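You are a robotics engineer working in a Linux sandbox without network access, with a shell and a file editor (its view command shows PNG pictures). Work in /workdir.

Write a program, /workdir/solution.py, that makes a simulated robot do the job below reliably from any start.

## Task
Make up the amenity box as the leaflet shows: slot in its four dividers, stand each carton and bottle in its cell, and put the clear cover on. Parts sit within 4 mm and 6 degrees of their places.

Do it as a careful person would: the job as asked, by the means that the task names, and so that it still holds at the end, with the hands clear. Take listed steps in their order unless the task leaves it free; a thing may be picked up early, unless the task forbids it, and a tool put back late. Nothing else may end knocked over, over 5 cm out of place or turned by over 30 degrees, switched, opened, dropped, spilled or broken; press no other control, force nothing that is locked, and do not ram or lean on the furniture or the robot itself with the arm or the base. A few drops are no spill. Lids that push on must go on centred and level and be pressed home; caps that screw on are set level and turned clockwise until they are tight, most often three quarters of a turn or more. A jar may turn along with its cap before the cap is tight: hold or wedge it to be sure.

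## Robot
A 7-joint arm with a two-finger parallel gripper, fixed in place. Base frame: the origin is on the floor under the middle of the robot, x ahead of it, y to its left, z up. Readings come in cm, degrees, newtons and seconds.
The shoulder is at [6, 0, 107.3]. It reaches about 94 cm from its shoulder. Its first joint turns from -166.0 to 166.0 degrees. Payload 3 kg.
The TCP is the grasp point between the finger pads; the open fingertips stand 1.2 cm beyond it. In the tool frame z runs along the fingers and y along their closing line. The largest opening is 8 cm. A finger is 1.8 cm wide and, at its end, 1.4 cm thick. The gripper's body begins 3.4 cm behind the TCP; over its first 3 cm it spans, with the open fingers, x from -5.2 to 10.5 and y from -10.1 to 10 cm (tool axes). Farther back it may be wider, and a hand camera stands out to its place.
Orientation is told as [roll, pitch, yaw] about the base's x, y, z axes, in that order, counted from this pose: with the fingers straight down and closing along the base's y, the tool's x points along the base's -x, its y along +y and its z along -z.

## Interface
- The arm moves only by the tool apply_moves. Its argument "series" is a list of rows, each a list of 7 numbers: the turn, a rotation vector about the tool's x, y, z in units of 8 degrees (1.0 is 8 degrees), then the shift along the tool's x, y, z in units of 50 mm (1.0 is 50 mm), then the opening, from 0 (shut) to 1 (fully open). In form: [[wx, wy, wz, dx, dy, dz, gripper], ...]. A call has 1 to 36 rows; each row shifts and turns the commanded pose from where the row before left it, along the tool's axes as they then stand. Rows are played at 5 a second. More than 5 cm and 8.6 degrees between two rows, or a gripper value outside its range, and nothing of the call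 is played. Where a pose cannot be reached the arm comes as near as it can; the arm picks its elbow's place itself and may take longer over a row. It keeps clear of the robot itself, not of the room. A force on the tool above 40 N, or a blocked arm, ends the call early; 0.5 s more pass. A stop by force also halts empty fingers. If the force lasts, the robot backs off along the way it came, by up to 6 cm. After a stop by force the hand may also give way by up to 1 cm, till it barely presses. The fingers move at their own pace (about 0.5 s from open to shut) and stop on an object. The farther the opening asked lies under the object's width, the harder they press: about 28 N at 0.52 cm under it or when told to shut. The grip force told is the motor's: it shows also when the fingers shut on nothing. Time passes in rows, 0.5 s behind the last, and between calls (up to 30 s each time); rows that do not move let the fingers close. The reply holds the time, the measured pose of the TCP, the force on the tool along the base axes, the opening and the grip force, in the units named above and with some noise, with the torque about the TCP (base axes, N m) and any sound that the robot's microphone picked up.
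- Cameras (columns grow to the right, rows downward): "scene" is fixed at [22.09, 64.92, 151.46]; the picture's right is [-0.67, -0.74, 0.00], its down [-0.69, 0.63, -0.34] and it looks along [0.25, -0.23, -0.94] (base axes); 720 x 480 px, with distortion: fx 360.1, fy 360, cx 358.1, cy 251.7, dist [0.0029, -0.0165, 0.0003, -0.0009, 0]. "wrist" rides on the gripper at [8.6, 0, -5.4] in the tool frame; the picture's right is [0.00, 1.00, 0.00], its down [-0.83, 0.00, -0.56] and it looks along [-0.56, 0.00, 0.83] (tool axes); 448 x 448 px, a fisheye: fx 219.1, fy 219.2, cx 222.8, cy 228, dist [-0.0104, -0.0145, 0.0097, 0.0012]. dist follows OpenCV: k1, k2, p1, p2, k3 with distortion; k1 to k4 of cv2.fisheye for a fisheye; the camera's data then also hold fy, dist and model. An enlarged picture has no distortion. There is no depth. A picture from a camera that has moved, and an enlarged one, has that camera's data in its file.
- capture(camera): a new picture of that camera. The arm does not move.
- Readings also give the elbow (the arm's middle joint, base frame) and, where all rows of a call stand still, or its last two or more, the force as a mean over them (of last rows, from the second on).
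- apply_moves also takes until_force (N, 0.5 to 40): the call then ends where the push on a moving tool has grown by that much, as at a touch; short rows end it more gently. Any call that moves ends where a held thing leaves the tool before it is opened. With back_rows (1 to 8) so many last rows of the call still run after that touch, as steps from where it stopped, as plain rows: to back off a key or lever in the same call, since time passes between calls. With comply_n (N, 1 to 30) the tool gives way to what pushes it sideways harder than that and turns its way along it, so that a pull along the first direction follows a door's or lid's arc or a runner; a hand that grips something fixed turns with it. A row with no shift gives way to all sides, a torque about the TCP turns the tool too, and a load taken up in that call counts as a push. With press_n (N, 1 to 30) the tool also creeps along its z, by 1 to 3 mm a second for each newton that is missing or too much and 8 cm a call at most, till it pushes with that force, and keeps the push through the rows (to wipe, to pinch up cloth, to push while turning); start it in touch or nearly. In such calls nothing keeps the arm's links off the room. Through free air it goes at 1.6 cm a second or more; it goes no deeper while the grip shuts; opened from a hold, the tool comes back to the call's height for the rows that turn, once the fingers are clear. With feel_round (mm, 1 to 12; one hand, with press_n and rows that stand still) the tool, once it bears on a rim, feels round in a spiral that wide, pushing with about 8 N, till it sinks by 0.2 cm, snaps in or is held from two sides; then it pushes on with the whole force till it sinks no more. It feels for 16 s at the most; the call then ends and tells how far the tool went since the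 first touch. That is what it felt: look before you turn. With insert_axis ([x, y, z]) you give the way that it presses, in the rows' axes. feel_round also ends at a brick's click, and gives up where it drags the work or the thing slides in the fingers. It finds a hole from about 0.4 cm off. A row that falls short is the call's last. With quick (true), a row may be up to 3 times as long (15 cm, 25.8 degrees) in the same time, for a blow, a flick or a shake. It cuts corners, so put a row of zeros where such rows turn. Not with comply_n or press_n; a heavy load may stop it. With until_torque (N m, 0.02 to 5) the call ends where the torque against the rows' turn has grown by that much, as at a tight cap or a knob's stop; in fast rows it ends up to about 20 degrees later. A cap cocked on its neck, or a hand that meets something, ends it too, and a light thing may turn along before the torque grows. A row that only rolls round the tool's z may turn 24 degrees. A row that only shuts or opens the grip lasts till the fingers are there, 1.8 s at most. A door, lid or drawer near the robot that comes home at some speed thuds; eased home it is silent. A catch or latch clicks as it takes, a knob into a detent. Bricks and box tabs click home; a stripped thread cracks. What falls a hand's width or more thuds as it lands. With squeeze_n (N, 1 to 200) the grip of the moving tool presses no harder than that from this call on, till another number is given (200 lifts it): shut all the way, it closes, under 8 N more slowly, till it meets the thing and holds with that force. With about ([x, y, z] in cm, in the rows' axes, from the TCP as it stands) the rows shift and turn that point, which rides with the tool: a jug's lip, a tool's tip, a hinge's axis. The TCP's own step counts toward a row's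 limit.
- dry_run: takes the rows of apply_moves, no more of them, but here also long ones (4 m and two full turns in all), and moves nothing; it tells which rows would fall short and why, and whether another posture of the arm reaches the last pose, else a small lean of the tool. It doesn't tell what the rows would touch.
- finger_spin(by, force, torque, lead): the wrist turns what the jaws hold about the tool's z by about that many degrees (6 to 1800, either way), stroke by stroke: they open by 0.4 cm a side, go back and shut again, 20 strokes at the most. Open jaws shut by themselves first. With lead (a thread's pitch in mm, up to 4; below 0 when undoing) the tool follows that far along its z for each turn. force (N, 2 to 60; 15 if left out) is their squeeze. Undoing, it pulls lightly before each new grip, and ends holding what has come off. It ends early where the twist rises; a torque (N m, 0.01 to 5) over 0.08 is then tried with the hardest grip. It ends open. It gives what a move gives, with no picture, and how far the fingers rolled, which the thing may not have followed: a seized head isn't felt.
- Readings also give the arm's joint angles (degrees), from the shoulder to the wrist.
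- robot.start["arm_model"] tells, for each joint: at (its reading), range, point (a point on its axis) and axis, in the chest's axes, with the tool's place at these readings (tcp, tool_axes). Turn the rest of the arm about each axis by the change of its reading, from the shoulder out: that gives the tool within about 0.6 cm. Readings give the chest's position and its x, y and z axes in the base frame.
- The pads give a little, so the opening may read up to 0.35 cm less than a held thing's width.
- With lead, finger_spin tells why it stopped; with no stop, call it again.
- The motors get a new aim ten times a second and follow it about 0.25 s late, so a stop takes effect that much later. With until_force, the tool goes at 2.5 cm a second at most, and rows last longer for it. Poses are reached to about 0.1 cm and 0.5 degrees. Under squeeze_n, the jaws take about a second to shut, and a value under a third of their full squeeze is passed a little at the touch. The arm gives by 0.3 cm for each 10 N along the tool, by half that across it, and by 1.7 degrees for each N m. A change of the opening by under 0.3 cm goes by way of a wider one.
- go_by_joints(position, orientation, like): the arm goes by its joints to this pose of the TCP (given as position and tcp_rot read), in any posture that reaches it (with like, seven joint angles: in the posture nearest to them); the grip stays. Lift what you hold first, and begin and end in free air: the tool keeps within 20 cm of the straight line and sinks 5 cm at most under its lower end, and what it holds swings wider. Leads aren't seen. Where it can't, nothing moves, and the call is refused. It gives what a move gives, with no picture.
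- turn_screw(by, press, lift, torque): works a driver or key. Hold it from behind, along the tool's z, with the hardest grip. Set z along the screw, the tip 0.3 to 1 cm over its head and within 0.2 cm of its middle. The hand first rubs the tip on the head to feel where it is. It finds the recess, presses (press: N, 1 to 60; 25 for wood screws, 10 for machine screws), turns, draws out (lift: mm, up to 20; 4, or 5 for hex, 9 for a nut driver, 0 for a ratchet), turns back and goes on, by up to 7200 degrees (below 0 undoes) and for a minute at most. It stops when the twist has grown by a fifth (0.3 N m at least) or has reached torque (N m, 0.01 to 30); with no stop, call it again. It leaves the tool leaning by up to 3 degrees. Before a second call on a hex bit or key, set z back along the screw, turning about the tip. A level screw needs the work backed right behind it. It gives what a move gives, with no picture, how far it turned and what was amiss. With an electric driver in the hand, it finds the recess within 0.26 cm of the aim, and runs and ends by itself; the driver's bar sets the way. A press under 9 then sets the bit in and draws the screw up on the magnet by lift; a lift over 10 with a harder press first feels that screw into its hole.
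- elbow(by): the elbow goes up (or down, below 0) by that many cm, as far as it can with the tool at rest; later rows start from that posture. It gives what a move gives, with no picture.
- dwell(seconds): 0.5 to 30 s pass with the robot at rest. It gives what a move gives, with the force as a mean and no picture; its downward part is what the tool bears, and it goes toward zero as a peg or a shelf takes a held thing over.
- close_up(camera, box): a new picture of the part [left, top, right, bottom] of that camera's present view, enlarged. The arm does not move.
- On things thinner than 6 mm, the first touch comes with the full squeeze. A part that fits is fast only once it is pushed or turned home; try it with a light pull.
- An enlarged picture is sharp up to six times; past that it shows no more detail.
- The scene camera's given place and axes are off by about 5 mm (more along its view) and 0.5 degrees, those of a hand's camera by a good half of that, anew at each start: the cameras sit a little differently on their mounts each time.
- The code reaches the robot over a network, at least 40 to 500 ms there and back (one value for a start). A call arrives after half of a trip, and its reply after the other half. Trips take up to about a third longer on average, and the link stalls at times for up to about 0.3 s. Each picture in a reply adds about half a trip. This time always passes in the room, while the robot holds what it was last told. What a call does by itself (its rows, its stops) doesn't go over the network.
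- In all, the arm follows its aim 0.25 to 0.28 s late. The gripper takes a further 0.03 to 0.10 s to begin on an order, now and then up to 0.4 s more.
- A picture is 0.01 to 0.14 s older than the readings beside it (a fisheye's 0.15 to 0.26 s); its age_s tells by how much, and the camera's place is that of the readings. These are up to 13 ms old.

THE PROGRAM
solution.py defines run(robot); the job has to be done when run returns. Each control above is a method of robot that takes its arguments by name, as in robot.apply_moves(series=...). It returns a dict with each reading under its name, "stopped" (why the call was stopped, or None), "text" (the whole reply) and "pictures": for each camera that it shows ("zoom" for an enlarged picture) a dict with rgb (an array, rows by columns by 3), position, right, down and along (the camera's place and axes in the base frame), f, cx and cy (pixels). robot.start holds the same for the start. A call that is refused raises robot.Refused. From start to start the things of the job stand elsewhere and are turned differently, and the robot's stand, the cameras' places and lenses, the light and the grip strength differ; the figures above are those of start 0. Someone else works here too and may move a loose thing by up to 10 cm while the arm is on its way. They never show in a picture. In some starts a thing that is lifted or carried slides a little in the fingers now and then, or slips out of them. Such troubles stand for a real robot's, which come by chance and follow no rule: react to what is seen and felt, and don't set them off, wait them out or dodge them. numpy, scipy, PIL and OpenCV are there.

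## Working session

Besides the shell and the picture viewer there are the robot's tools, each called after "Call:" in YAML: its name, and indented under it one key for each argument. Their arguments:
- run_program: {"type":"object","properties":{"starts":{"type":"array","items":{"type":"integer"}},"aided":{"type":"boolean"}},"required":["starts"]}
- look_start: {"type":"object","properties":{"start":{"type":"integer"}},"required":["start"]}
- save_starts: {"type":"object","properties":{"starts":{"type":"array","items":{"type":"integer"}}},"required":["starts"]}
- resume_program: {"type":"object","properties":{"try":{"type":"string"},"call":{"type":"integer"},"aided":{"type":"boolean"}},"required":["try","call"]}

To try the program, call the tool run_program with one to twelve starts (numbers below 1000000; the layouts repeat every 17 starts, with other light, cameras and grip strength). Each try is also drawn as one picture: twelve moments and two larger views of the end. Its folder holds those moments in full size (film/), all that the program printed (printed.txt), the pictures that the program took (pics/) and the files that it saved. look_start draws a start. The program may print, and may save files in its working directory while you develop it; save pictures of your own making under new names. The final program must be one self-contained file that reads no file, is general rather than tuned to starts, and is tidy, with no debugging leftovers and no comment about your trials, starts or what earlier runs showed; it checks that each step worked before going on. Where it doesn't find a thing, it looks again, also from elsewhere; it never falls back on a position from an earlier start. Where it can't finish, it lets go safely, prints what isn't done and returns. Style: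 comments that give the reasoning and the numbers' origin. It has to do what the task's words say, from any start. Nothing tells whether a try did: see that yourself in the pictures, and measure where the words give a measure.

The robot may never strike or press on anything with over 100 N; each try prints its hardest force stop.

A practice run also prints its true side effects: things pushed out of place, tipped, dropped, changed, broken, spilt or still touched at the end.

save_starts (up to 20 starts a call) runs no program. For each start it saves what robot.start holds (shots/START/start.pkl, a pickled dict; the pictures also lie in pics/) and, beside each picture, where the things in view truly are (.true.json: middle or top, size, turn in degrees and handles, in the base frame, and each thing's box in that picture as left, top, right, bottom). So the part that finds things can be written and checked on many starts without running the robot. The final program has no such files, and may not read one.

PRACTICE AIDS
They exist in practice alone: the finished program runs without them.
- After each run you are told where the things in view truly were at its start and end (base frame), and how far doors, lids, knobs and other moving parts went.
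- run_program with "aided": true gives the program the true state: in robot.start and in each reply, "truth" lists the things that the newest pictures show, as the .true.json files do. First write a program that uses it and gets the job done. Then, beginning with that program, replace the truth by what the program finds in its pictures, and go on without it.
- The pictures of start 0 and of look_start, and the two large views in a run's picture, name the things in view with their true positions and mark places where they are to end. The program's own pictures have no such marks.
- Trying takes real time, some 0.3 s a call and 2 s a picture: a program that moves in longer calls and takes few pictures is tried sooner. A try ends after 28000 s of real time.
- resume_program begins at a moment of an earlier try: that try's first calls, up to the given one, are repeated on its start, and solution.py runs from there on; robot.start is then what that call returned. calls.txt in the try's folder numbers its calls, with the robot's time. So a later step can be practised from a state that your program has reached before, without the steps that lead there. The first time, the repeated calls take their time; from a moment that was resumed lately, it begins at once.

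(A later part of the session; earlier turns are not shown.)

```bash
cd /workdir; cat src/70_hand.py src/80_main.py; cat dev/h.py dev/e9.py dev/e13.py dev/build.sh /tmp/cfg.py
```

```text
# ----------------------------------------------------------------------------------------------
# Handling one part: taking it, carrying it, lowering it into its place.
# ----------------------------------------------------------------------------------------------

# Cartons keep their shape up to 18 N and stay dented after 30; the bottles get the same care.
SOFT, SOFT_GRIP, FIRM_GRIP = (*CARTONS, BOTTLE), 12, 28
TOUCH = 4  # N: just over the noise of the force reading, and enough for a slot's lead-in to steer a part
PRESS_HOME = 12  # N


class Handler(Planner):
    grasp = None  # the last one taken

    def sight(self, thing, slide=0.7):
        """Looks closely from where the hand is, and notes the thing's pose; or that it is no longer about where it was."""
        if thing.holder:
            self.sight(thing.holder)
        view, screens = self.eye.close(apply(thing.pose, thing.shape.corners)), self.screens(thing)
        swivel = thing.swivel(thing.pose, slide)
        spans = (slide, 0.15, 0, 6, 0, swivel / 2) if thing.holder else (slide, slide, 0, 0, 0, swivel)  # it can lean in a clip
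        T, share = refit([view], thing.shape, thing.pose, np.divide(spans, 3), spans, screens, footing(thing.pose))
        note(f"sight {thing.name[:7]} {share:.2f} {thing.looks([view], T, screens):.2f}", untwist(inverse(thing.pose) @ T) * [10, 10, 10, 57.3, 57.3, 57.3])  #D
        # The colours count for less here: seen this steeply, a part's side mirrors its surroundings.
        if share < 0.5 or thing.looks([view], T, screens) < 0.12:
            thing.lost = True
            raise Trouble(f"the {thing.name} is no longer where it was")
        if thing.holder:  # the jaws will set it straight again
            T = T @ turn(X, -np.degrees(untwist(inverse(thing.pose) @ T)[3]))
        self.move(thing, T)

    def mishap(self, thing, hand, what):
        """Notes that the hand's pose did not work out, and that the thing needs a new look."""
        self.spoilt, thing.lost = (*self.spoilt, hand), True
        return Trouble(what)

    def take_hold(self, thing, grasp, opening):
        """Brings the open jaws round the thing, after a last look from 4 cm over it, and shuts them."""
        arm, goal = self.arm, thing.pose @ grasp.tool
        over = max(0.3, apply(thing.pose, thing.shape.corners)[:, 2].max() - goal[2, 3])
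        arm.grip = opening / FULL_OPENING
        self.go(withdrawn(goal, over + 4.2))
        self.sight(thing)
        goal = thing.pose @ grasp.tool
        arm.follow([withdrawn(goal, over + 2.2)] * 2)
        if arm.follow([withdrawn(goal, 0.4 * grasp.thin)], step=0.4, rest=1, until_force=6) and grasp.thin:
            arm.follow([withdrawn(goal, -0.25)], step=0.08, until_force=TOUCH - 1)
        note("reach", untwist(inverse(goal) @ arm.at)[:3] * 10, arm.force) if grasp.thin or gap(arm.at, goal)[0] > 0.2 else 0  #D
        if gap(arm.at, goal)[0] > 0.4:
            arm.follow([withdrawn(goal, over + 2.2)], 0.8)
            raise self.mishap(thing, goal, f"the hand touched something on its way to the {thing.name}")
        arm.set_opening(0, squeeze_n=SOFT_GRIP if thing.shape in SOFT else FIRM_GRIP)
        arm.play(arm.still(2))
        note(f"closed {arm.opening} of {grasp.span:.2f}")  #D
        if not max(0.15, grasp.width - 0.45) < arm.opening < grasp.span + 0.25:  # the pads give by up to 0.35
            arm.set_opening(opening)
            arm.follow([withdrawn(goal, over + 2.2)], 0.8)
            raise self.mishap(thing, goal, f"the jaws did not shut on the {thing.name}")
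        self.grasp = grasp

    def pick(self, part, grasp, opening):
        arm = self.arm
        self.take_hold(part, grasp, opening)
        # The pads centre the part between them and square it up; the rest of the landing's error stays.
        off = untwist(inverse(arm.at) @ part.pose @ grasp.tool) * [1, 0, 1, 0, 1, 0]
        self.load, part.holder, part.packed = (part, twist(off) @ inverse(grasp.tool)), None, False
        self.carry([withdrawn(arm.at, 1.2)], 0.4)  # slowly out of a clip or slot
        self.carry(self.route(arm.at)[:1])

    def carry(self, path, step=3.0, **options):
        """As Arm.follow, and makes sure that the part is still held."""
        arm = self.arm
        arrived = arm.follow(path, step, **options)
        if arm.opening < max(0.15, self.grasp.width - 0.5) or "left the tool" in (arm.reply["stopped"] or ""):
            (part, held), self.load = self.load, None
            part.pose, part.lost = arm.at @ held, True
            note("SLIP", part.name, part.pose[:3, 3] - self.ground * Z, arm.reply["clock"])  #D
            arm.set_opening(self.grasp.span + LET_GO)
            raise Trouble(f"the {part.name} slipped out of the fingers")
        return arrived

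    def bring(self, goal):
        if not self.carry(self.route(goal), rest=2):
            raise Trouble(f"the move was stopped: {self.arm.reply['stopped']}")

    def measure_load(self):
        """Finds how the part sits in the hand now, since it may slide and pivot between the pads. Returns the pictures."""
        part, held = self.load
        corners = apply(held, part.shape.corners)
        crops = [corners]
        if part.shape.size[0] > 12 > 3 * np.ptp(corners[:, 1]):  # seen edge on, its ends need enlarging one by one
            crops = [np.r_[end, end + 3 * side * held[:3, 0] + 1.5 * Y, end - 1.5 * Y] for end, side in ((corners[:4], 1), (corners[4:], -1))]
        views = [self.eye.close(apply(self.arm.at, np.r_[crop, crop + 0.8 * Z])) for crop in crops]
        hand, screens = views[0].hand, self.screens(part)
        down = unit(hand[:3, 1] * hand[2, 1] - Z)  # in the plane of the pads
        pivot = pose(hand[:3, 3], np.c_[np.cross(hand[:3, 1], down), hand[:3, 1], down])
        swivel = 6 if part.shape is COVER else 0.7 * bool(part.period)  # a round knob can spin in the jaws

        def trial(move, spans):
            T, share = fit(views, part.shape, pivot @ move @ inverse(pivot) @ hand @ held, spans, screens, pivot)
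            return share + 0.1 * part.looks(views, T, screens), T

        score, T = trial(np.eye(4), (0.15, 0.1, 0.1, 0.7, 1.5, min(swivel, 1.5)))
        # Its parallel edges give many near fits, so a slide is searched piecemeal, and has to fit clearly better.
        slid = max((trial(shift(z=z) @ turn(Y, pitch), (0.5, 0.05, 0.3, 0.5, 3, swivel))
                    for z in (-0.3, 0.15, 0.6, 1.05) for pitch in (-9, -4.5, 0, 4.5, 9)), key=lambda t: t[0])
        note(f"load {score:.2f} {slid[0]:.2f}", *[untwist(inverse(hand) @ P @ inverse(held)) * [10, 10, 10, 57.3, 57.3, 57.3] for P in (T, slid[1])[:1 + (slid[0] > score + 0.03)]])  #D
        if slid[0] > max(score + 0.05, 0.75):
            score, T = slid
        if score > 0.4:
            self.load = part, inverse(hand) @ T
        return views

    def measure(self, holder, views=()):
        """Measures where the box or the rack stands, with the hand over it."""
        views = [*views, self.eye.close(apply(holder.pose, holder.shape.corners))]
        T, share = refit(views, holder.shape, holder.pose, (0.12, 0.12, 0, 0, 0, 0.6), (0.8, 0.8, 0, 0, 0, 3), self.screens(holder))
        note(f"{holder.name} {share:.2f}", untwist(inverse(holder.pose) @ T)[[0, 1, 5]] * [10, 10, 57.3])  #D
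        if share < 0.45:
            holder.lost = True
            raise Trouble(f"the {holder.name} is no longer where it was")
        self.move(holder, T)

    def put_in(self, holder, place):
        """Lowers the held part into a place in the box or the rack, given in that one's frame, and lets go."""
        arm, part = self.arm, self.load[0]

        def hand_at(height, aside=0.0):
            return raised(holder.pose @ place @ shift(y=aside), height) @ inverse(self.load[1])

        # Heights over its seat: where the part meets the holder's walls, its tallest content, and anything at all.
        seat = apply(holder.pose @ place, part.shape.corners)[:, 2].min()
        tops = [apply(t.pose, t.shape.corners)[:, 2].max() - seat for t in (holder, *self.parts) if holder in (t, t.holder)]
        walls, over = tops[0], max(tops)
        entry = walls if holder is self.rack or part.shape in (PLAIN, GROOVED) else over if part.shape is COVER else SHEET_HEIGHT
        self.bring(hand_at(over + 2.5))
        self.measure(holder, self.measure_load())
        for aside in (0, 0, 0.1, -0.1):  # a slot takes a part from about 1 mm off
            self.carry([hand_at(over + 1.0)] * 2)
            self.carry([hand_at(entry + 0.8)], 0.4, rest=1, until_force=TOUCH)
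            self.measure(holder, self.measure_load())
            slide = self.slide_for(self.obstacles(), hand_at(0), self.grasp.span, MAX_SLIDE + 0.3 if holder is self.box else 0.5)
            if slide == np.inf:
                break
            self.carry([hand_at(entry + 0.5, aside)], 0.2)
            inside = max(slide, walls - 0.7)
            for _ in range(2):  # the slot's lead-in may push hard enough for one stop
                if self.carry([hand_at(inside, aside)], 0.1, until_force=TOUCH):
                    break
                note("stop", arm.force, arm.reply["torque"])  #D
            self.measure_load()
            miss = apply(arm.at @ self.load[1], part.shape.corners) - apply(raised(holder.pose @ place, inside), part.shape.corners)
            note(f"slide {slide:.2f} high {miss[:, 2].min():.2f} {miss[:, 2].max():.2f}", arm.force)  #D
            if miss[:, 2].max() > 0.4:
                continue
            if slide < inside:
                self.carry([hand_at(slide or -0.15, aside)], 0.2, until_force=TOUCH)
                note("end", (inverse(holder.pose @ place) @ arm.at @ self.load[1])[:3, 3] * 10, arm.force)  #D
            if part.shape is COVER:
                self.carry([raised(arm.at, -0.6)], 0.1, until_force=PRESS_HOME - TOUCH)
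                note("pressed", (inverse(holder.pose @ place) @ arm.at @ self.load[1])[:3, 3] * 10, arm.force)  #D
            part.holder = holder
            return self.let_go(holder.pose @ place)
        self.spoilt = (*self.spoilt, hand_at(0))
        raise Trouble(f"the {part.name} does not go into the {holder.name} as it is held")

    def set_down(self, T):
        """Lowers the held part till it touches the dresser at T, and lets go."""
        self.bring(raised(T, 2.5) @ inverse(self.load[1]))
        self.measure_load()
        goal = T @ inverse(self.load[1])
        if self.carry([raised(goal, 1.0)], 0.4, rest=1, until_force=TOUCH):
            self.carry([raised(goal, -0.4)], 0.1, until_force=TOUCH)
        note("set down", (self.arm.at - goal)[:3, 3] * 10, self.arm.force)  #D
        self.let_go(T)

    def let_go(self, T):
        """Opens just enough, and draws the fingers up off the part, which is expected to settle at T."""
        arm, part = self.arm, self.load[0]
        arm.set_opening(max(arm.opening, self.grasp.width) + LET_GO)
        part.pose, self.load = T, None
        arm.follow([withdrawn(arm.at, 2.5 + max(0, apply(T, part.shape.corners)[:, 2].max() - arm.at[2, 3]))], 0.8)

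    def look_in(self, part):
        """Looks into the box from two sides, so that heights show, and notes whether the part sits in its place."""
        radius, bearing = self.arm.polar(self.box.pose[:3, 3])
        views = []
        for spin in sorted((-50, 50), key=lambda spin: abs(spin - self.arm.spin(self.arm.at))):
            self.go(self.clear_of_things(tool_pose(self.arm.around(radius - 3, bearing, self.ground + 15), bearing + spin)))
            if not views:
                self.measure(self.box)
            views.append(self.eye.close(apply(part.pose, part.shape.corners)))
        screens, pitch, swivel = self.screens(part), np.clip(60 / part.shape.size[0], 3, 6), 2 * bool(part.period)
        T, share = refit(views, part.shape, part.pose, (0.2, 0.2, 0.05, 2.5, 0.5, swivel), (0.3, 0.3, 0.7, 3, pitch, swivel), screens)
        miss = np.abs(apply(T, part.shape.corners) - apply(part.pose, part.shape.corners)).max(0)
        note(f"look_in {share:.2f} {part.looks(views, T, screens):.2f}", untwist(inverse(part.pose) @ T) * [10, 10, 10, 57.3, 57.3, 57.3], miss * 10)  #D
        part.packed = share > 0.55 and miss[2] < 0.3
        if not part.packed:
            part.holder, part.lost = None, True
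            raise Trouble(f"the {part.name} does not sit in its place")

    def drag_box(self, goal, tool, opening):
        """Slides the box over the dresser by a wall."""
        arm = self.arm
        self.take_hold(self.box, Grasp(tool, WALL, WALL, False, 0), opening)
        held = inverse(arm.at) @ self.box.pose
        arm.follow([goal @ inverse(held)], step=0.3, rest=1, until_force=12)
        T = arm.at @ held
        self.move(self.box, footing(raised(T, self.ground - T[2, 3])))
        arm.set_opening(WALL + LET_GO)
        arm.follow([raised(arm.at, 4.5)], 0.8, rest=2)
        self.sight(self.box)
# ----------------------------------------------------------------------------------------------
# The job.
# ----------------------------------------------------------------------------------------------

MAX_STEPS = 30  # for one part: it takes two if all goes well, and up to six more to recover from a fall
MAX_REPEATS = 4  # of the same trouble with one part


class Packer(Handler):
    def advance(self, part):
        """Takes the next step toward having the part in its place, whatever state things are in."""
        doubtful = [t for t in (self.box, part.holder, part) if t and t.lost]
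        if self.rack.lost and part in self.parts[:len(IN_RACK)]:
            doubtful = [self.rack]
        if doubtful:
            self.search(doubtful[0])
        elif self.load:
            self.unload(part)
        elif part.holder is self.box:
            self.look_in(part)
        elif plan := self.plan_dragging():
            self.drag_box(*plan)
        else:
            self.perform(self.next_move(part))

    def perform(self, move):
        part, (_, T, holder) = move.part, move.berth
        place = holder and inverse(holder.pose) @ T
        note("MOVE", part.name, move.grasp.tool[:3, 3], f"w{move.grasp.span:.1f}/{move.opening:.1f}", lean_of(part.pose @ move.grasp.tool)[:2], lean_of(T @ move.grasp.tool)[:2], holder and holder.name, T[2, :3].round())  #D
        if not self.load:
            self.pick(part, move.grasp, move.opening)
        if holder:
            self.put_in(holder, place)
        else:
            self.set_down(T)
        if holder is not self.box and not self.look_for(part, part.pose, 4):
            part.holder, part.lost = None, True
            raise Trouble(f"the {part.name} did not stay where it was set down")

    def unload(self, wanted=None):
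        """After a setback with a part in the hand: packs it if it is wanted and the grasp still allows, else sets it down."""
        part, held = self.load
        part.pose = self.arm.at @ held
        berths = self.berths(part, [*part.rests(), (3, part.grounded(part.pose))]) + self.places(part) * (part is wanted)
        move = self.choose(part, [(0, self.grasp._replace(tool=inverse(held)), self.arm.opening)], berths)
        if not move:
            raise Trouble(f"there is nowhere to set the {part.name} down")
        self.perform(move)

    def pack(self, part):
        troubles = collections.Counter()
        for _ in range(MAX_STEPS):
            try:
                self.advance(part)
            except (Trouble, self.robot.Refused) as trouble:
                print(f"{part.name}: {trouble}")
                troubles[str(trouble)] += 1
            if part.packed or MAX_REPEATS in troubles.values():
                break
        return part.packed
import pickle, time
np.set_printoptions(precision=1,suppress=True,linewidth=170)
CUR=[]
import builtins
def note(*a):
    with open('log.txt','a') as f: builtins.print('   ',CUR[0].n if CUR else '',*a,file=f)
LAST=['']
def print(*a,**k):
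    note('##',*a); s=' '.join(map(str,a))
    if s!=LAST[0]: builtins.print(CUR[0].n if CUR else '',s[:100],flush=True)
    LAST[0]=s
class Counted:
    def __init__(s,robot): s._r=robot; s.n=0; s.start=robot.start; s.Refused=robot.Refused; s.truth=None; CUR[:]=[s]
    def __getattr__(s,k):
        f=getattr(s._r,k)
        def g(**kw):
            s.n+=1; r=f(**kw)
            if r.get('truth'): s.truth=r['truth']
            if r.get('stopped') and 'as much as was asked' not in r['stopped']: note('STOP',r['stopped'][:90])
            if r.get('sound') or 'thud' in r.get('text',''): note('SOUND',r.get('sound'))
            return r
        return g
SHOTS=[]
_view=Eye.view
def _v(self,p):
    v=_view(self,p); SHOTS.append(dict(p,rgb=cv2.imencode('.webp',p['rgb'],[cv2.IMWRITE_WEBP_QUALITY,97])[1],tag=str(self.robot.n),hand=v.hand,width=v.opening,fix=self.mount.fix.copy(),wood=self.mount.wood.copy(),truth=self.robot.truth,
        things=[(None if t.lost else t.pose,t.holder and t.holder.name) for t in (BENCH[0].leaflet,BENCH[0].box,BENCH[0].rack,*BENCH[0].parts)],load=BENCH[0].load and (BENCH[0].parts.index(BENCH[0].load[0]),BENCH[0].load[1]))); return v
Eye.view=_v
BENCH=[]
_init=Bench.__init__
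def _i(self,robot): _init(self,robot); BENCH[:]=[self]
Bench.__init__=_i
PLAINS=('ground','top','width')
def save(b,tag):
    st=dict(start={k:v for k,v in b.robot.start.items()},n=b.robot.n,fix=b.eye.mount.fix,wood=b.eye.mount.wood,grip=b.arm.grip,bias=b.arm.bias,**{k:getattr(b,k,None) for k in PLAINS},
        things=[dict(pose=t.pose,holder=t.holder and t.holder.name,lost=t.lost,packed=t.packed) for t in (b.leaflet,b.box,b.rack,*b.parts)],load=b.load and (b.parts.index(b.load[0]),b.load[1]),reply={k:v for k,v in b.arm.reply.items() if k!='pictures'})
    if tag!='survey': st['start']=dict(st['start'],pictures={'wrist':st['start']['pictures']['wrist']})
    pickle.dump(st,open(f'state_{tag}.pkl','wb')); note(f'[state {tag} at call {b.robot.n}]')
def restore(robot,path,cls):
    st=pickle.load(open(path,'rb')); r=Counted(robot); r.start=st['start']; r.n=st['n']; b=cls(r)
    b.eye.mount.fix,b.eye.mount.wood,b.arm.grip,b.arm.bias=[st[k] for k in('fix','wood','grip','bias')]
    for k in PLAINS: setattr(b,k,st.get(k))
    for t,d in zip((b.leaflet,b.box,b.rack,*b.parts),st['things']): vars(t).update(d if isinstance(d,dict) else dict(pose=d[0],holder='rack' if t in b.parts[:4] else None)); t.lost=isinstance(d,dict) and d.get('lost',False); t.holder=t.holder and getattr(b,t.holder)
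    b.rack.shape=RACK; b.load=st['load'] and (b.parts[st['load'][0]],st['load'][1]); b.arm.take(st['reply'])
    return b
def dump(): pickle.dump(SHOTS,open('shots.pkl','wb'))
def run(robot):
    b=Packer(Counted(robot)); arm=b.arm
    try:
        b.survey(); save(b,'survey')
        for p in b.parts:
            ok=b.pack(p)
            (note if ok else print)('==',p.name,ok,b.arm.reply['clock'])
            if not ok and b.load: b.unload()
        b.overview(arm.polar(b.box.pose[:3,3])[1])
    except Trouble as e:
        print('TROUBLE',e); b.eye.wide()
    finally: dump()
# injected drops: each part of DROPS is let go once on its way, and then has to be recovered
def topple(b,p,frac):
    arm=b.arm; m=b.next_move(p)
    if m.part is not p: return
    b.pick(p,m.grasp,m.opening); held=b.load[1]
    path=b.route(raised(m.berth.pose,6)@inverse(held)); path=path[:int(frac*(len(path)-2))+1]
    path=path+[shift(z=-1)@path[-1]@turn(X,TILT*R.choice([-1,1]))]
    rows=[r for r,_ in arm.rows(path,3)][:30]; arm.play(rows+arm.still(1)); arm.set_opening(m.grasp.span+1.5)
    p.pose,p.lost,b.load=arm.at@held,True,None
R=np.random.default_rng(5); TILT=25
def run(robot):
    global R
    R=np.random.default_rng(int(robot.start['pictures']['scene']['f']*1000))
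    b=Packer(Counted(robot)); arm=b.arm
    try:
        b.survey(); save(b,'survey')
        for k in ORDER:
            p=b.parts[k]
            if k in DROPS and not p.lost:
                try:
                    if plan:=b.plan_dragging(): b.drag_box(*plan)
                    topple(b,p,R.uniform(0,.6))
                except Trouble as e: print('topple',e)
            ok=b.pack(p)
            (note if ok else print)('==',p.name,ok,b.arm.reply['clock'])
            if not ok and b.load: b.unload()
        b.overview(arm.polar(b.box.pose[:3,3])[1])
    except Trouble as e:
        print('TROUBLE',e); b.eye.wide()
    finally: dump()
#!/bin/bash
# usage: [FINAL=1] build.sh [extra files appended after the sources]
cd /workdir
python3 - "$@" <<'P'
import sys,glob,os
parts=[open(f).read().strip('\n') for f in sorted(glob.glob('src/*.py'))+sys.argv[1:]]
text='\n\n\n'.join(parts)+'\n'
if os.environ.get('FINAL'): text=''.join(l for l in text.splitlines(True) if not l.rstrip().endswith('#D'))
open('solution.py','w').write(text)
P
python3 -m py_compile solution.py
ORDER=[0,1,2,4,6,8]; DROPS=[0,2,4,6,8]
```

Call:
run_program:
  starts: [67,71]
  aided: true

```text
start 67: the program ran to its end; ended at 1413 s after 674 calls; force stops 2, the hardest at 40 N; side effects: amenity plain on the floor; dental blue on the floor; picture: runs/029_start67/film.png
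truly, at the start (base frame, cm): amenity box middle [44.7, 59.2, 81.7], turned 135.0 degrees; plain long divider middle [23.1, 74.8, 82.2], turned 39.0 degrees; grooved long divider middle [25.4, 71.9, 82.2], turned 39.0 degrees; short divider middle [23.6, 66.2, 82.2], turned 39.0 degrees; short divider middle [31.4, 72.4, 82.2], turned 39.0 degrees; dental kit carton middle [37.7, 49.3, 82.0], turned 118.0 degrees; dental kit carton middle [55.6, 44.9, 82.0], turned 34.0 degrees; shower cap carton middle [72.8, 54.0, 82.3], turned 99.0 degrees; sewing kit carton middle [59.3, 34.0, 82.3], turned -3.0 degrees; lotion bottle middle [70.7, 39.4, 82.9], turned 90.0 degrees; lotion bottle middle [67.6, 31.2, 82.9], turned -180.0 degrees; clear cover middle [15.8, 82.2, 84.4], turned 49.0 degrees
truly, at the end (base frame, cm): amenity box middle [44.8, 38.4, 81.7], turned 148.0 degrees; plain long divider middle [-42.8, 12.7, 1.6], turned -139.0 degrees; grooved long divider middle [45.3, 39.2, 82.8], turned 148.0 degrees; short divider middle [27.5, 53.9, 80.2], turned 92.0 degrees; short divider middle [31.4, 72.4, 82.2], turned 39.0 degrees; dental kit carton middle [34.1, 35.0, 0.9], turned -74.0 degrees; dental kit carton middle [59.4, 35.7, 82.0], turned 50.0 degrees; shower cap carton middle [72.8, 54.0, 82.3], turned 99.0 degrees; sewing kit carton middle [60.9, 32.3, 82.3], turned 22.0 degrees; lotion bottle middle [66.4, 46.9, 81.3], turned -136.0 degrees; lotion bottle middle [67.6, 31.2, 82.9], turned -180.0 degrees; clear cover middle [17.5, 89.0, 84.4], turned 46.0 degrees; leaflet middle [54.8, 74.6, 94.3], turned -45.0 degrees; divider rack middle [25.3, 72.1, 80.8], turned -51.0 degrees
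truly, parts that move: top amenity cupboard drawer slides from 0 (shut) to 308 (open) mm: 0 at the start, 0 to 0 on the way, 0 at the end; left amenity cupboard door turns from 0 (shut) to 108 (open) degrees: 0 at the start, 0 to 0 on the way, 0 at the end
35 topple the hand touched something on its way to the plain long divider
46 plain long divider: the plain long divider is no longer where it was
80 plain long divider: the hand touched something on its way to the plain long divider
106 plain long divider: the arm ended 1.3 cm and 1 degrees from its aim
107 plain long divider: the move was stopped: stopped in row 7: the force on the tool passed its limit a
112 plain long divider: the arm ended 1.3 cm and 1 degrees from its aim
113 plain long divider: the arm ended 0.8 cm and 0 degrees from its aim
116 plain long divider: the arm ended 1.2 cm and 0 degrees from its aim
117 plain long divider: the arm ended 0.8 cm and 0 degrees from its aim
120 plain long divider: the arm ended 1.1 cm and 1 degrees from its aim
121 plain long divider: the arm ended 0.9 cm and 0 degrees from its aim
123 plain long divider: the plain long divider is no longer where it was
123 == plain long divider False 324.3
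184 left short divider: the box is no longer where it was
211 left short divider: the box is nowhere to be seen
292 == left short divider False 648.0
316 topple the blue dental kit is no longer where it was
342 blue dental kit: the box is nowhere to be seen
423 == blue dental kit False 908.2
423 topple there is no clear way for the hand
450 shower cap: the box is nowhere to be seen
531 == shower cap False 1121.6
568 left bottle: the box is nowhere to be seen
590 left bottle: the arm ended 0.8 cm and 0 degrees from its aim
617 left bottle: the box is nowhere to be seen
671 == left bottle False 1403.8

start 71: the program ran to its end; ended at 1048 s after 404 calls; force stops 0; side effects: none; picture: runs/029_start71/film.png
truly, at the start (base frame, cm): amenity box middle [43.4, 56.6, 81.7], turned 166.0 degrees; plain long divider middle [28.3, 73.5, 82.2], turned 45.0 degrees; grooved long divider middle [30.9, 71.0, 82.2], turned 45.0 degrees; short divider middle [29.7, 65.1, 82.2], turned 45.0 degrees; short divider middle [36.8, 72.1, 82.2], turned 45.0 degrees; dental kit carton middle [56.8, 43.1, 82.0], turned 36.0 degrees; dental kit carton middle [59.5, 26.3, 82.0], turned 137.0 degrees; shower cap carton middle [73.5, 22.5, 82.3], turned 66.0 degrees; sewing kit carton middle [74.6, 46.1, 82.3], turned -59.0 degrees; lotion bottle middle [80.4, 27.8, 82.9], turned -36.0 degrees; lotion bottle middle [61.8, 31.0, 82.9], turned -106.0 degrees; clear cover middle [21.5, 79.4, 84.4], turned 43.0 degrees
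truly, at the end (base frame, cm): amenity box middle [43.5, 56.6, 81.7], turned 166.0 degrees; plain long divider middle [29.4, 73.3, 81.8], turned 46.0 degrees; grooved long divider middle [43.7, 57.4, 82.8], turned 166.0 degrees; short divider middle [28.4, 59.2, 80.2], turned 126.0 degrees; short divider middle [36.8, 72.1, 82.2], turned 45.0 degrees; dental kit carton middle [42.9, 53.8, 83.2], turned -14.0 degrees; dental kit carton middle [72.4, 32.6, 82.0], turned 38.0 degrees; shower cap carton middle [50.7, 57.2, 83.5], turned 166.0 degrees; sewing kit carton middle [74.6, 46.1, 82.3], turned -59.0 degrees; lotion bottle middle [80.4, 27.8, 82.9], turned -36.0 degrees; lotion bottle middle [39.4, 60.0, 84.1], turned 139.0 degrees; clear cover middle [21.5, 79.4, 84.4], turned 43.0 degrees; leaflet middle [57.0, 73.6, 94.3], turned -44.0 degrees; divider rack middle [30.7, 71.1, 80.8], turned -45.0 degrees
truly, parts that move: top amenity cupboard drawer slides from 0 (shut) to 308 (open) mm: 0 at the start, 0 to 0 on the way, 0 at the end; left amenity cupboard door turns from 0 (shut) to 108 (open) degrees: 0 at the start, 0 to 0 on the way, 0 at the end; middle amenity cupboard drawer slides from 0 (shut) to 308 (open) mm: 0 at the start, 0 to 0 on the way, 0 at the end
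70 plain long divider: there is no way to take hold of the plain long divider
140 == plain long divider False 399.4
191 left short divider: the left short divider is no longer where it was
221 == left short divider False 674.1
```

```bash
cd /workdir; head -150 runs/029_start67/log.txt | cut -c1-220
```

```text
    19 spot box 0.54 (array([44.5, 59.2, 80. ]), array([-0.,  0.,  1.]))
    29 spot leaflet 0.67 (array([49.8, 69.6, 80. ]), array([-0. , -0.3,  1. ]))
    29 spot cover 0.06 (array([10.9, 82.3, 80. ]), array([0., 0., 1.]))
    29 [state survey at call 29]
    31 sight rack 0.76 0.83 [ 0.4  0.1 -0.   0.  -0.  -0.2]
    32 sight plain l 0.86 0.94 [ 0.1 -0.  -0.   0.1  0.  -0.1]
    34 reach [  0.4   0.4 -18.2] [ 0.3  0.  -0.1]
    35 ## topple the hand touched something on its way to the plain long divider
    43 locate plain l 0.38 [19.8 80.   0.9] [ 0. -3.  9.]
    43    -> [20.2 79.7  2.4] [ 0.2  3.3 -9.4]
    43 MOVE plain long divider [0.  0.  0.3] w0.4/2.2 [19.2  1. ] [-0. -0.] box [-0. -0. -1.]
    46 sight plain l 0.38 0.26 [-0.8  6.1  2.1  0.   0.6 -1.7]
    46 ## plain long divider: the plain long divider is no longer where it was
    54 locate plain l 0.41 [21.1 84.4  5.8] [ -1.  -2. -10.]
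    54    -> [21.4 84.2  4.2] [-0.6  1.7  9.8]
    54 MOVE plain long divider [7.5 0.  2.9] w0.4/2.2 [ -9.9 -13.1] [ -0. -10.] box [-0.  0.  1.]
    56 sight plain l 0.39 0.96 [-0.3 -0.5  0.1  0.  -0.1 -0.6]
    56 ## plain long divider: the plain long divider is no longer where it was
    64 locate plain l 0.38 [22.7 85.8  1.2] [-0. -2. 10.]
    64    -> [23.  85.6  2.8] [-0.2  2.5 -9.7]
    64 MOVE plain long divider [7.5 0.  0.3] w0.4/2.2 [14.4 -1.3] [-0. -0.] box [-0. -0. -1.]
    67 sight plain l 0.47 0.78 [-1.1 -1.  -0.2 -0.   0.3 -1.2]
    67 ## plain long divider: the plain long divider is no longer where it was
    75 locate plain l 0.41 [21.7 84.1  2.8] [-1.  2. 10.]
    75    -> [21.7 84.1  4.5] [-0.9 -0.5 -9.9]
    75 MOVE plain long divider [4.5 0.  0.3] w0.4/2.2 [ -2.9 -15. ] [ -0. -10.] box [-0. -0. -1.]
    77 sight plain l 0.55 0.68 [ 0.   1.  -0.1 -0.1 -0.1 -1.1]
    79 reach [ -7.3   0.4 -28. ] [-0.2 -1.3  1.2]
    80 ## plain long divider: the hand touched something on its way to the plain long divider
    88 locate plain l 0.37 [21.9 84.8  6.5] [-0. -6. -8.]
    88    -> [20.9 85.1  5.3] [-0.   6.4  7.6]
    88 MOVE plain long divider [0.  0.  2.9] w0.4/2.2 [40.3 -8.2] [ -0. -10.] box [ 0. -0.  1.]
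    91 sight plain l 0.50 0.55 [-1.  -4.4  3.7 -0.   0.2  0.3]
    93 reach [ -1.2  -0.9 -10.2] [-0.7  0.3  0.7]
    94 ## plain long divider: the hand touched something on its way to the plain long divider
    102 locate plain l 0.38 [21.5 84.9  0.5] [ 1.  3. 10.]
    102    -> [21.7 84.4  2.3] [ 0.4 -2.2 -9.7]
    102 MOVE plain long divider [-6.   0.   0.3] w0.4/2.2 [12.8 -2. ] [-0. -0.] box [ 0.  0. -1.]
    105 sight plain l 0.57 0.77 [-1.4  1.9 -0.5  0.  -0.1 -0.2]
    106 ## plain long divider: the arm ended 1.3 cm and 1 degrees from its aim
    106 MOVE plain long divider [-6.   0.   0.3] w0.4/2.2 [12.8 -2. ] [-0. -0.] box [ 0.  0. -1.]
    107 STOP stopped in row 7: the force on the tool passed its limit at 40 N (the readings are from af
    107 ## plain long divider: the move was stopped: stopped in row 7: the force on the tool passed its limit at 40 N (the readings are from after the stop); the commanded pose is now the measured one
    107 MOVE plain long divider [-6.   0.   0.3] w0.4/2.2 [12.8 -2. ] [-0. -0.] box [ 0.  0. -1.]
    109 sight plain l 0.57 0.80 [-2.6  0.7 -0.2 -0.   0.1  0.2]
    110 STOP stopped in row 2: the force on the tool passed its limit at 40 N (the readings are from af
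    111 reach [ -4.8   1.6 -43.8] [ 0.4 -0.4  0.6]
    112 ## plain long divider: the arm ended 1.3 cm and 1 degrees from its aim
    112 MOVE plain long divider [-4.5  0.   0.3] w0.4/2.2 [12.8 -2. ] [-0. -0.] box [ 0.  0. -1.]
    113 ## plain long divider: the arm ended 0.8 cm and 0 degrees from its aim
    113 MOVE plain long divider [-4.5  0.   0.3] w0.4/2.2 [12.8 -2. ] [-0. -0.] box [ 0.  0. -1.]
    115 sight plain l 0.53 0.77 [-2.2 -0.1 -0.1 -0.   0.2  0.7]
    116 ## plain long divider: the arm ended 1.2 cm and 0 degrees from its aim
    116 MOVE plain long divider [-4.5  0.   0.3] w0.4/2.2 [12.8 -2. ] [-0. -0.] box [ 0.  0. -1.]
    117 ## plain long divider: the arm ended 0.8 cm and 0 degrees from its aim
    117 MOVE plain long divider [-4.5  0.   0.3] w0.4/2.2 [12.8 -2. ] [-0. -0.] box [ 0.  0. -1.]
    119 sight plain l 0.55 0.72 [ 2.4 -4.2  1.  -0.1  0.3  1.5]
    120 ## plain long divider: the arm ended 1.1 cm and 1 degrees from its aim
    120 MOVE plain long divider [-4.5  0.   0.3] w0.4/2.2 [12.8 -2. ] [-0. -0.] box [ 0.  0. -1.]
    121 ## plain long divider: the arm ended 0.9 cm and 0 degrees from its aim
    121 MOVE plain long divider [-4.5  0.   0.3] w0.4/2.2 [12.8 -2. ] [-0. -0.] box [ 0.  0. -1.]
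    123 sight plain l 0.47 0.74 [-0.2 -7.7  1.8 -0.   0.   0.2]
    123 ## plain long divider: the plain long divider is no longer where it was
    123 ## == plain long divider False 324.3
    123 MOVE grooved long divider [0.  0.  2.9] w0.4/2.2 [-0. -0.] [-0. -0.] box [ 0. -0.  1.]
    125 sight rack 0.67 0.61 [ 0.4  0.1 -0.  -0.   0.  -0.1]
    126 sight grooved 0.84 0.69 [ 0.1  0.1 -0.  -0.1  0.   0.1]
    128 reach [ 1.6 -0.3  1.8] [-0.9 -0.4  0.2]
    130 closed 0.33 of 0.40
    135 load 0.89 0.88 [-0.2  0.5 -0.3  0.   0.1  0.1]
    136 box 0.75 [-0.1  0.1  0.1]
    140 load 0.87 0.87 [-0.  -0.  -0.2  0.   0.1 -0. ]
    141 box 0.72 [ 0.1 -0.3 -0.1]
    145 load 0.87 0.89 [-0.   0.1  0.   0.   0.2  0. ]
    145 slide 0.00 high 0.18 0.19 [1.5 1.8 0.5]
    146 end [-0.3  0.7  0.7] [0.1 0.2 0.3]
    150 box 0.75 [0.4 0.7 0. ]
    153 look_in 0.84 0.68 [-0.7 -1.5  0.2 -2.  -0.1  0. ] [1.6 0.5 0.6]
    153 == grooved long divider True 373.1
    155 sight rack 0.67 0.73 [-0.3  0.   0.  -0.  -0.   0. ]
    156 sight left sh 0.88 0.77 [ 0.   0.1 -0.   0.   0.   0. ]
    160 closed 0.34 of 0.40
    172 locate left sh 0.68 [18.2 70.9  2.3] [-10.   0.  -0.]
    172    -> [16.9 69.9  2.3] [-10.    0.1  -0. ]
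    172 MOVE left short divider [0.  0.  2.8] w0.4/2.2 [ 0.5 53. ] [  0. -37.] box [0. 0. 1.]
    174 sight left sh 0.76 0.50 [ 0.   0.1  0.7 -0.   0.  -0. ]
    176 reach [-1.9 -1.6 -0.7] [-0.3 -0.1  0.7]
    178 closed 0.33 of 0.40
    182 SOUND None
    183 load 0.52 0.58 [ 0.6 -0.2  0.2 -0.  -0.1 -0. ] [ 0.1 -0.2 -2.1 -0.  -8.5 -0.1]
    184 box 0.33 [ 0.5 -0.   0.3]
    184 ## left short divider: the box is no longer where it was
    192 spot box 0.00 False
    211 spot box 0.03 (array([21. , 76.7, 80. ]), array([-0.,  0.,  1.]))
    211 ## left short divider: the box is nowhere to be seen
    219 spot box 0.00 False
    238 spot box 0.03 (array([20.2, 75.8, 80. ]), array([-0.,  0.,  1.]))
    238 ## left short divider: the box is nowhere to be seen
    246 spot box 0.00 False
    265 spot box 0.03 (array([22. , 77.4, 80. ]), array([0., 0., 1.]))
    265 ## left short divider: the box is nowhere to be seen
    273 spot box 0.00 False
    292 spot box 0.03 (array([20.2, 75.8, 80. ]), array([0., 0., 1.]))
    292 ## left short divider: the box is nowhere to be seen
    292 ## == left short divider False 648.0
    292 MOVE left short divider [0.1 0.  3. ] w0.4/0.4 [ 0.2 -0.1] [  0.  -37.1] rack [ 0. -0.  1.]
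    294 load 0.41 0.54 [-0.1  0.  -0.1  0.5  0.1 -0.3] [ 1.7 -0.   5.3  0.2  9.2 -0.2]
    295 rack 0.55 [-0.4  0.2  0.1]
    298 load 0.45 0.61 [ 0.   0.2 -0.1  0.   0.1  0. ] [ 2.1 -0.   2.   0.2 -5.1 -0.2]
    299 rack 0.54 [-0.  -0.2 -0. ]
    301 stop [-0.3  0.  -1. ] [-0.01, 0.02, -0.01]
    303 load 0.50 0.59 [-0.2 -0.  -0.3  0.2  0.2 -0.2] [-1.4 -0.  -1.7  0.1 -9.3 -0. ]
    303 slide 0.00 high 0.17 0.19 [ 0.9 -1.6  2.2]
    304 end [-0.9  0.4  4.3] [-0.2 -0.4  0.9]
    305 SOUND None
    314 locate left sh 0.37 [13.8 81.2  2.4] [ 7.  6. -4.]
    314    -> [14.1 79.5  1.5] [ 6.2 -1.9 -7.6]
    316 sight blue de 0.39 0.01 [ 0.1  2.2  0.  -0.   0.  -0.1]
    316 ## topple the blue dental kit is no longer where it was
    324 spot box 0.06 (array([37.6, 45.8, 80. ]), array([-0.,  0.,  1.]))
    342 spot box 0.05 (array([18.7, 71.8, 80. ]), array([-0., -0.,  1.]))
    342 ## blue dental kit: the box is nowhere to be seen
    350 spot box 0.00 False
    369 spot box 0.05 (array([18.7, 71.8, 80. ]), array([-0., -0.,  1.]))
    369 ## blue dental kit: the box is nowhere to be seen
    377 spot box 0.05 (array([37.1, 45.9, 80. ]), array([-0.,  0.,  1.]))
    396 spot box 0.04 (array([39. , 48.4, 80. ]), array([-0., -0.,  1.]))
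    396 ## blue dental kit: the box is nowhere to be seen
    404 spot box 0.05 (array([37.5, 46.4, 80. ]), array([ 0., -0.,  1.]))
    423 spot box 0.07 (array([37.4, 46.4, 80. ]), array([ 0., -0.,  1.]))
    423 ## blue dental kit: the box is nowhere to be seen
    423 ## == blue dental kit False 908.2
    423 ## topple there is no clear way for the hand
    431 spot box 0.07 (array([37.1, 46.2, 80. ]), array([0., 0., 1.]))
    450 spot box 0.06 (array([16.6, 72.5, 80. ]), array([0., 0., 1.]))
    450 ## shower cap: the box is nowhere to be seen
    458 spot box 0.05 (array([37.6, 47. , 80. ]), array([-0., -0.,  1.]))
    477 spot box 0.05 (array([17.4, 73.1, 80. ]), array([0., 0., 1.]))
    477 ## shower cap: the box is nowhere to be seen
    485 spot box 0.06 (array([37.3, 46.6, 80. ]), array([-0., -0.,  1.]))
    504 spot box 0.05 (array([17.4, 73.2, 80. ]), array([0., 0., 1.]))
    504 ## shower cap: the box is nowhere to be seen
    512 spot box 0.07 (array([37.2, 46.2, 80. ]), array([0., 0., 1.]))
    531 spot box 0.06 (array([36.7, 45.6, 80. ]), array([ 0., -0.,  1.]))
    531 ## shower cap: the box is nowhere to be seen
    531 ## == shower cap False 1121.6
    533 sight left bo 0.77 0.40 [ 0.3  0.3 -0.   0.  -0.  -0. ]
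    535 reach [ 0.2 -0.7 -2.4] [0.1 0.1 0.2]
    537 closed 2.05 of 2.10
    549 spot box 0.06 (array([37.1, 45.8, 80. ]), array([0., 0., 1.]))
```

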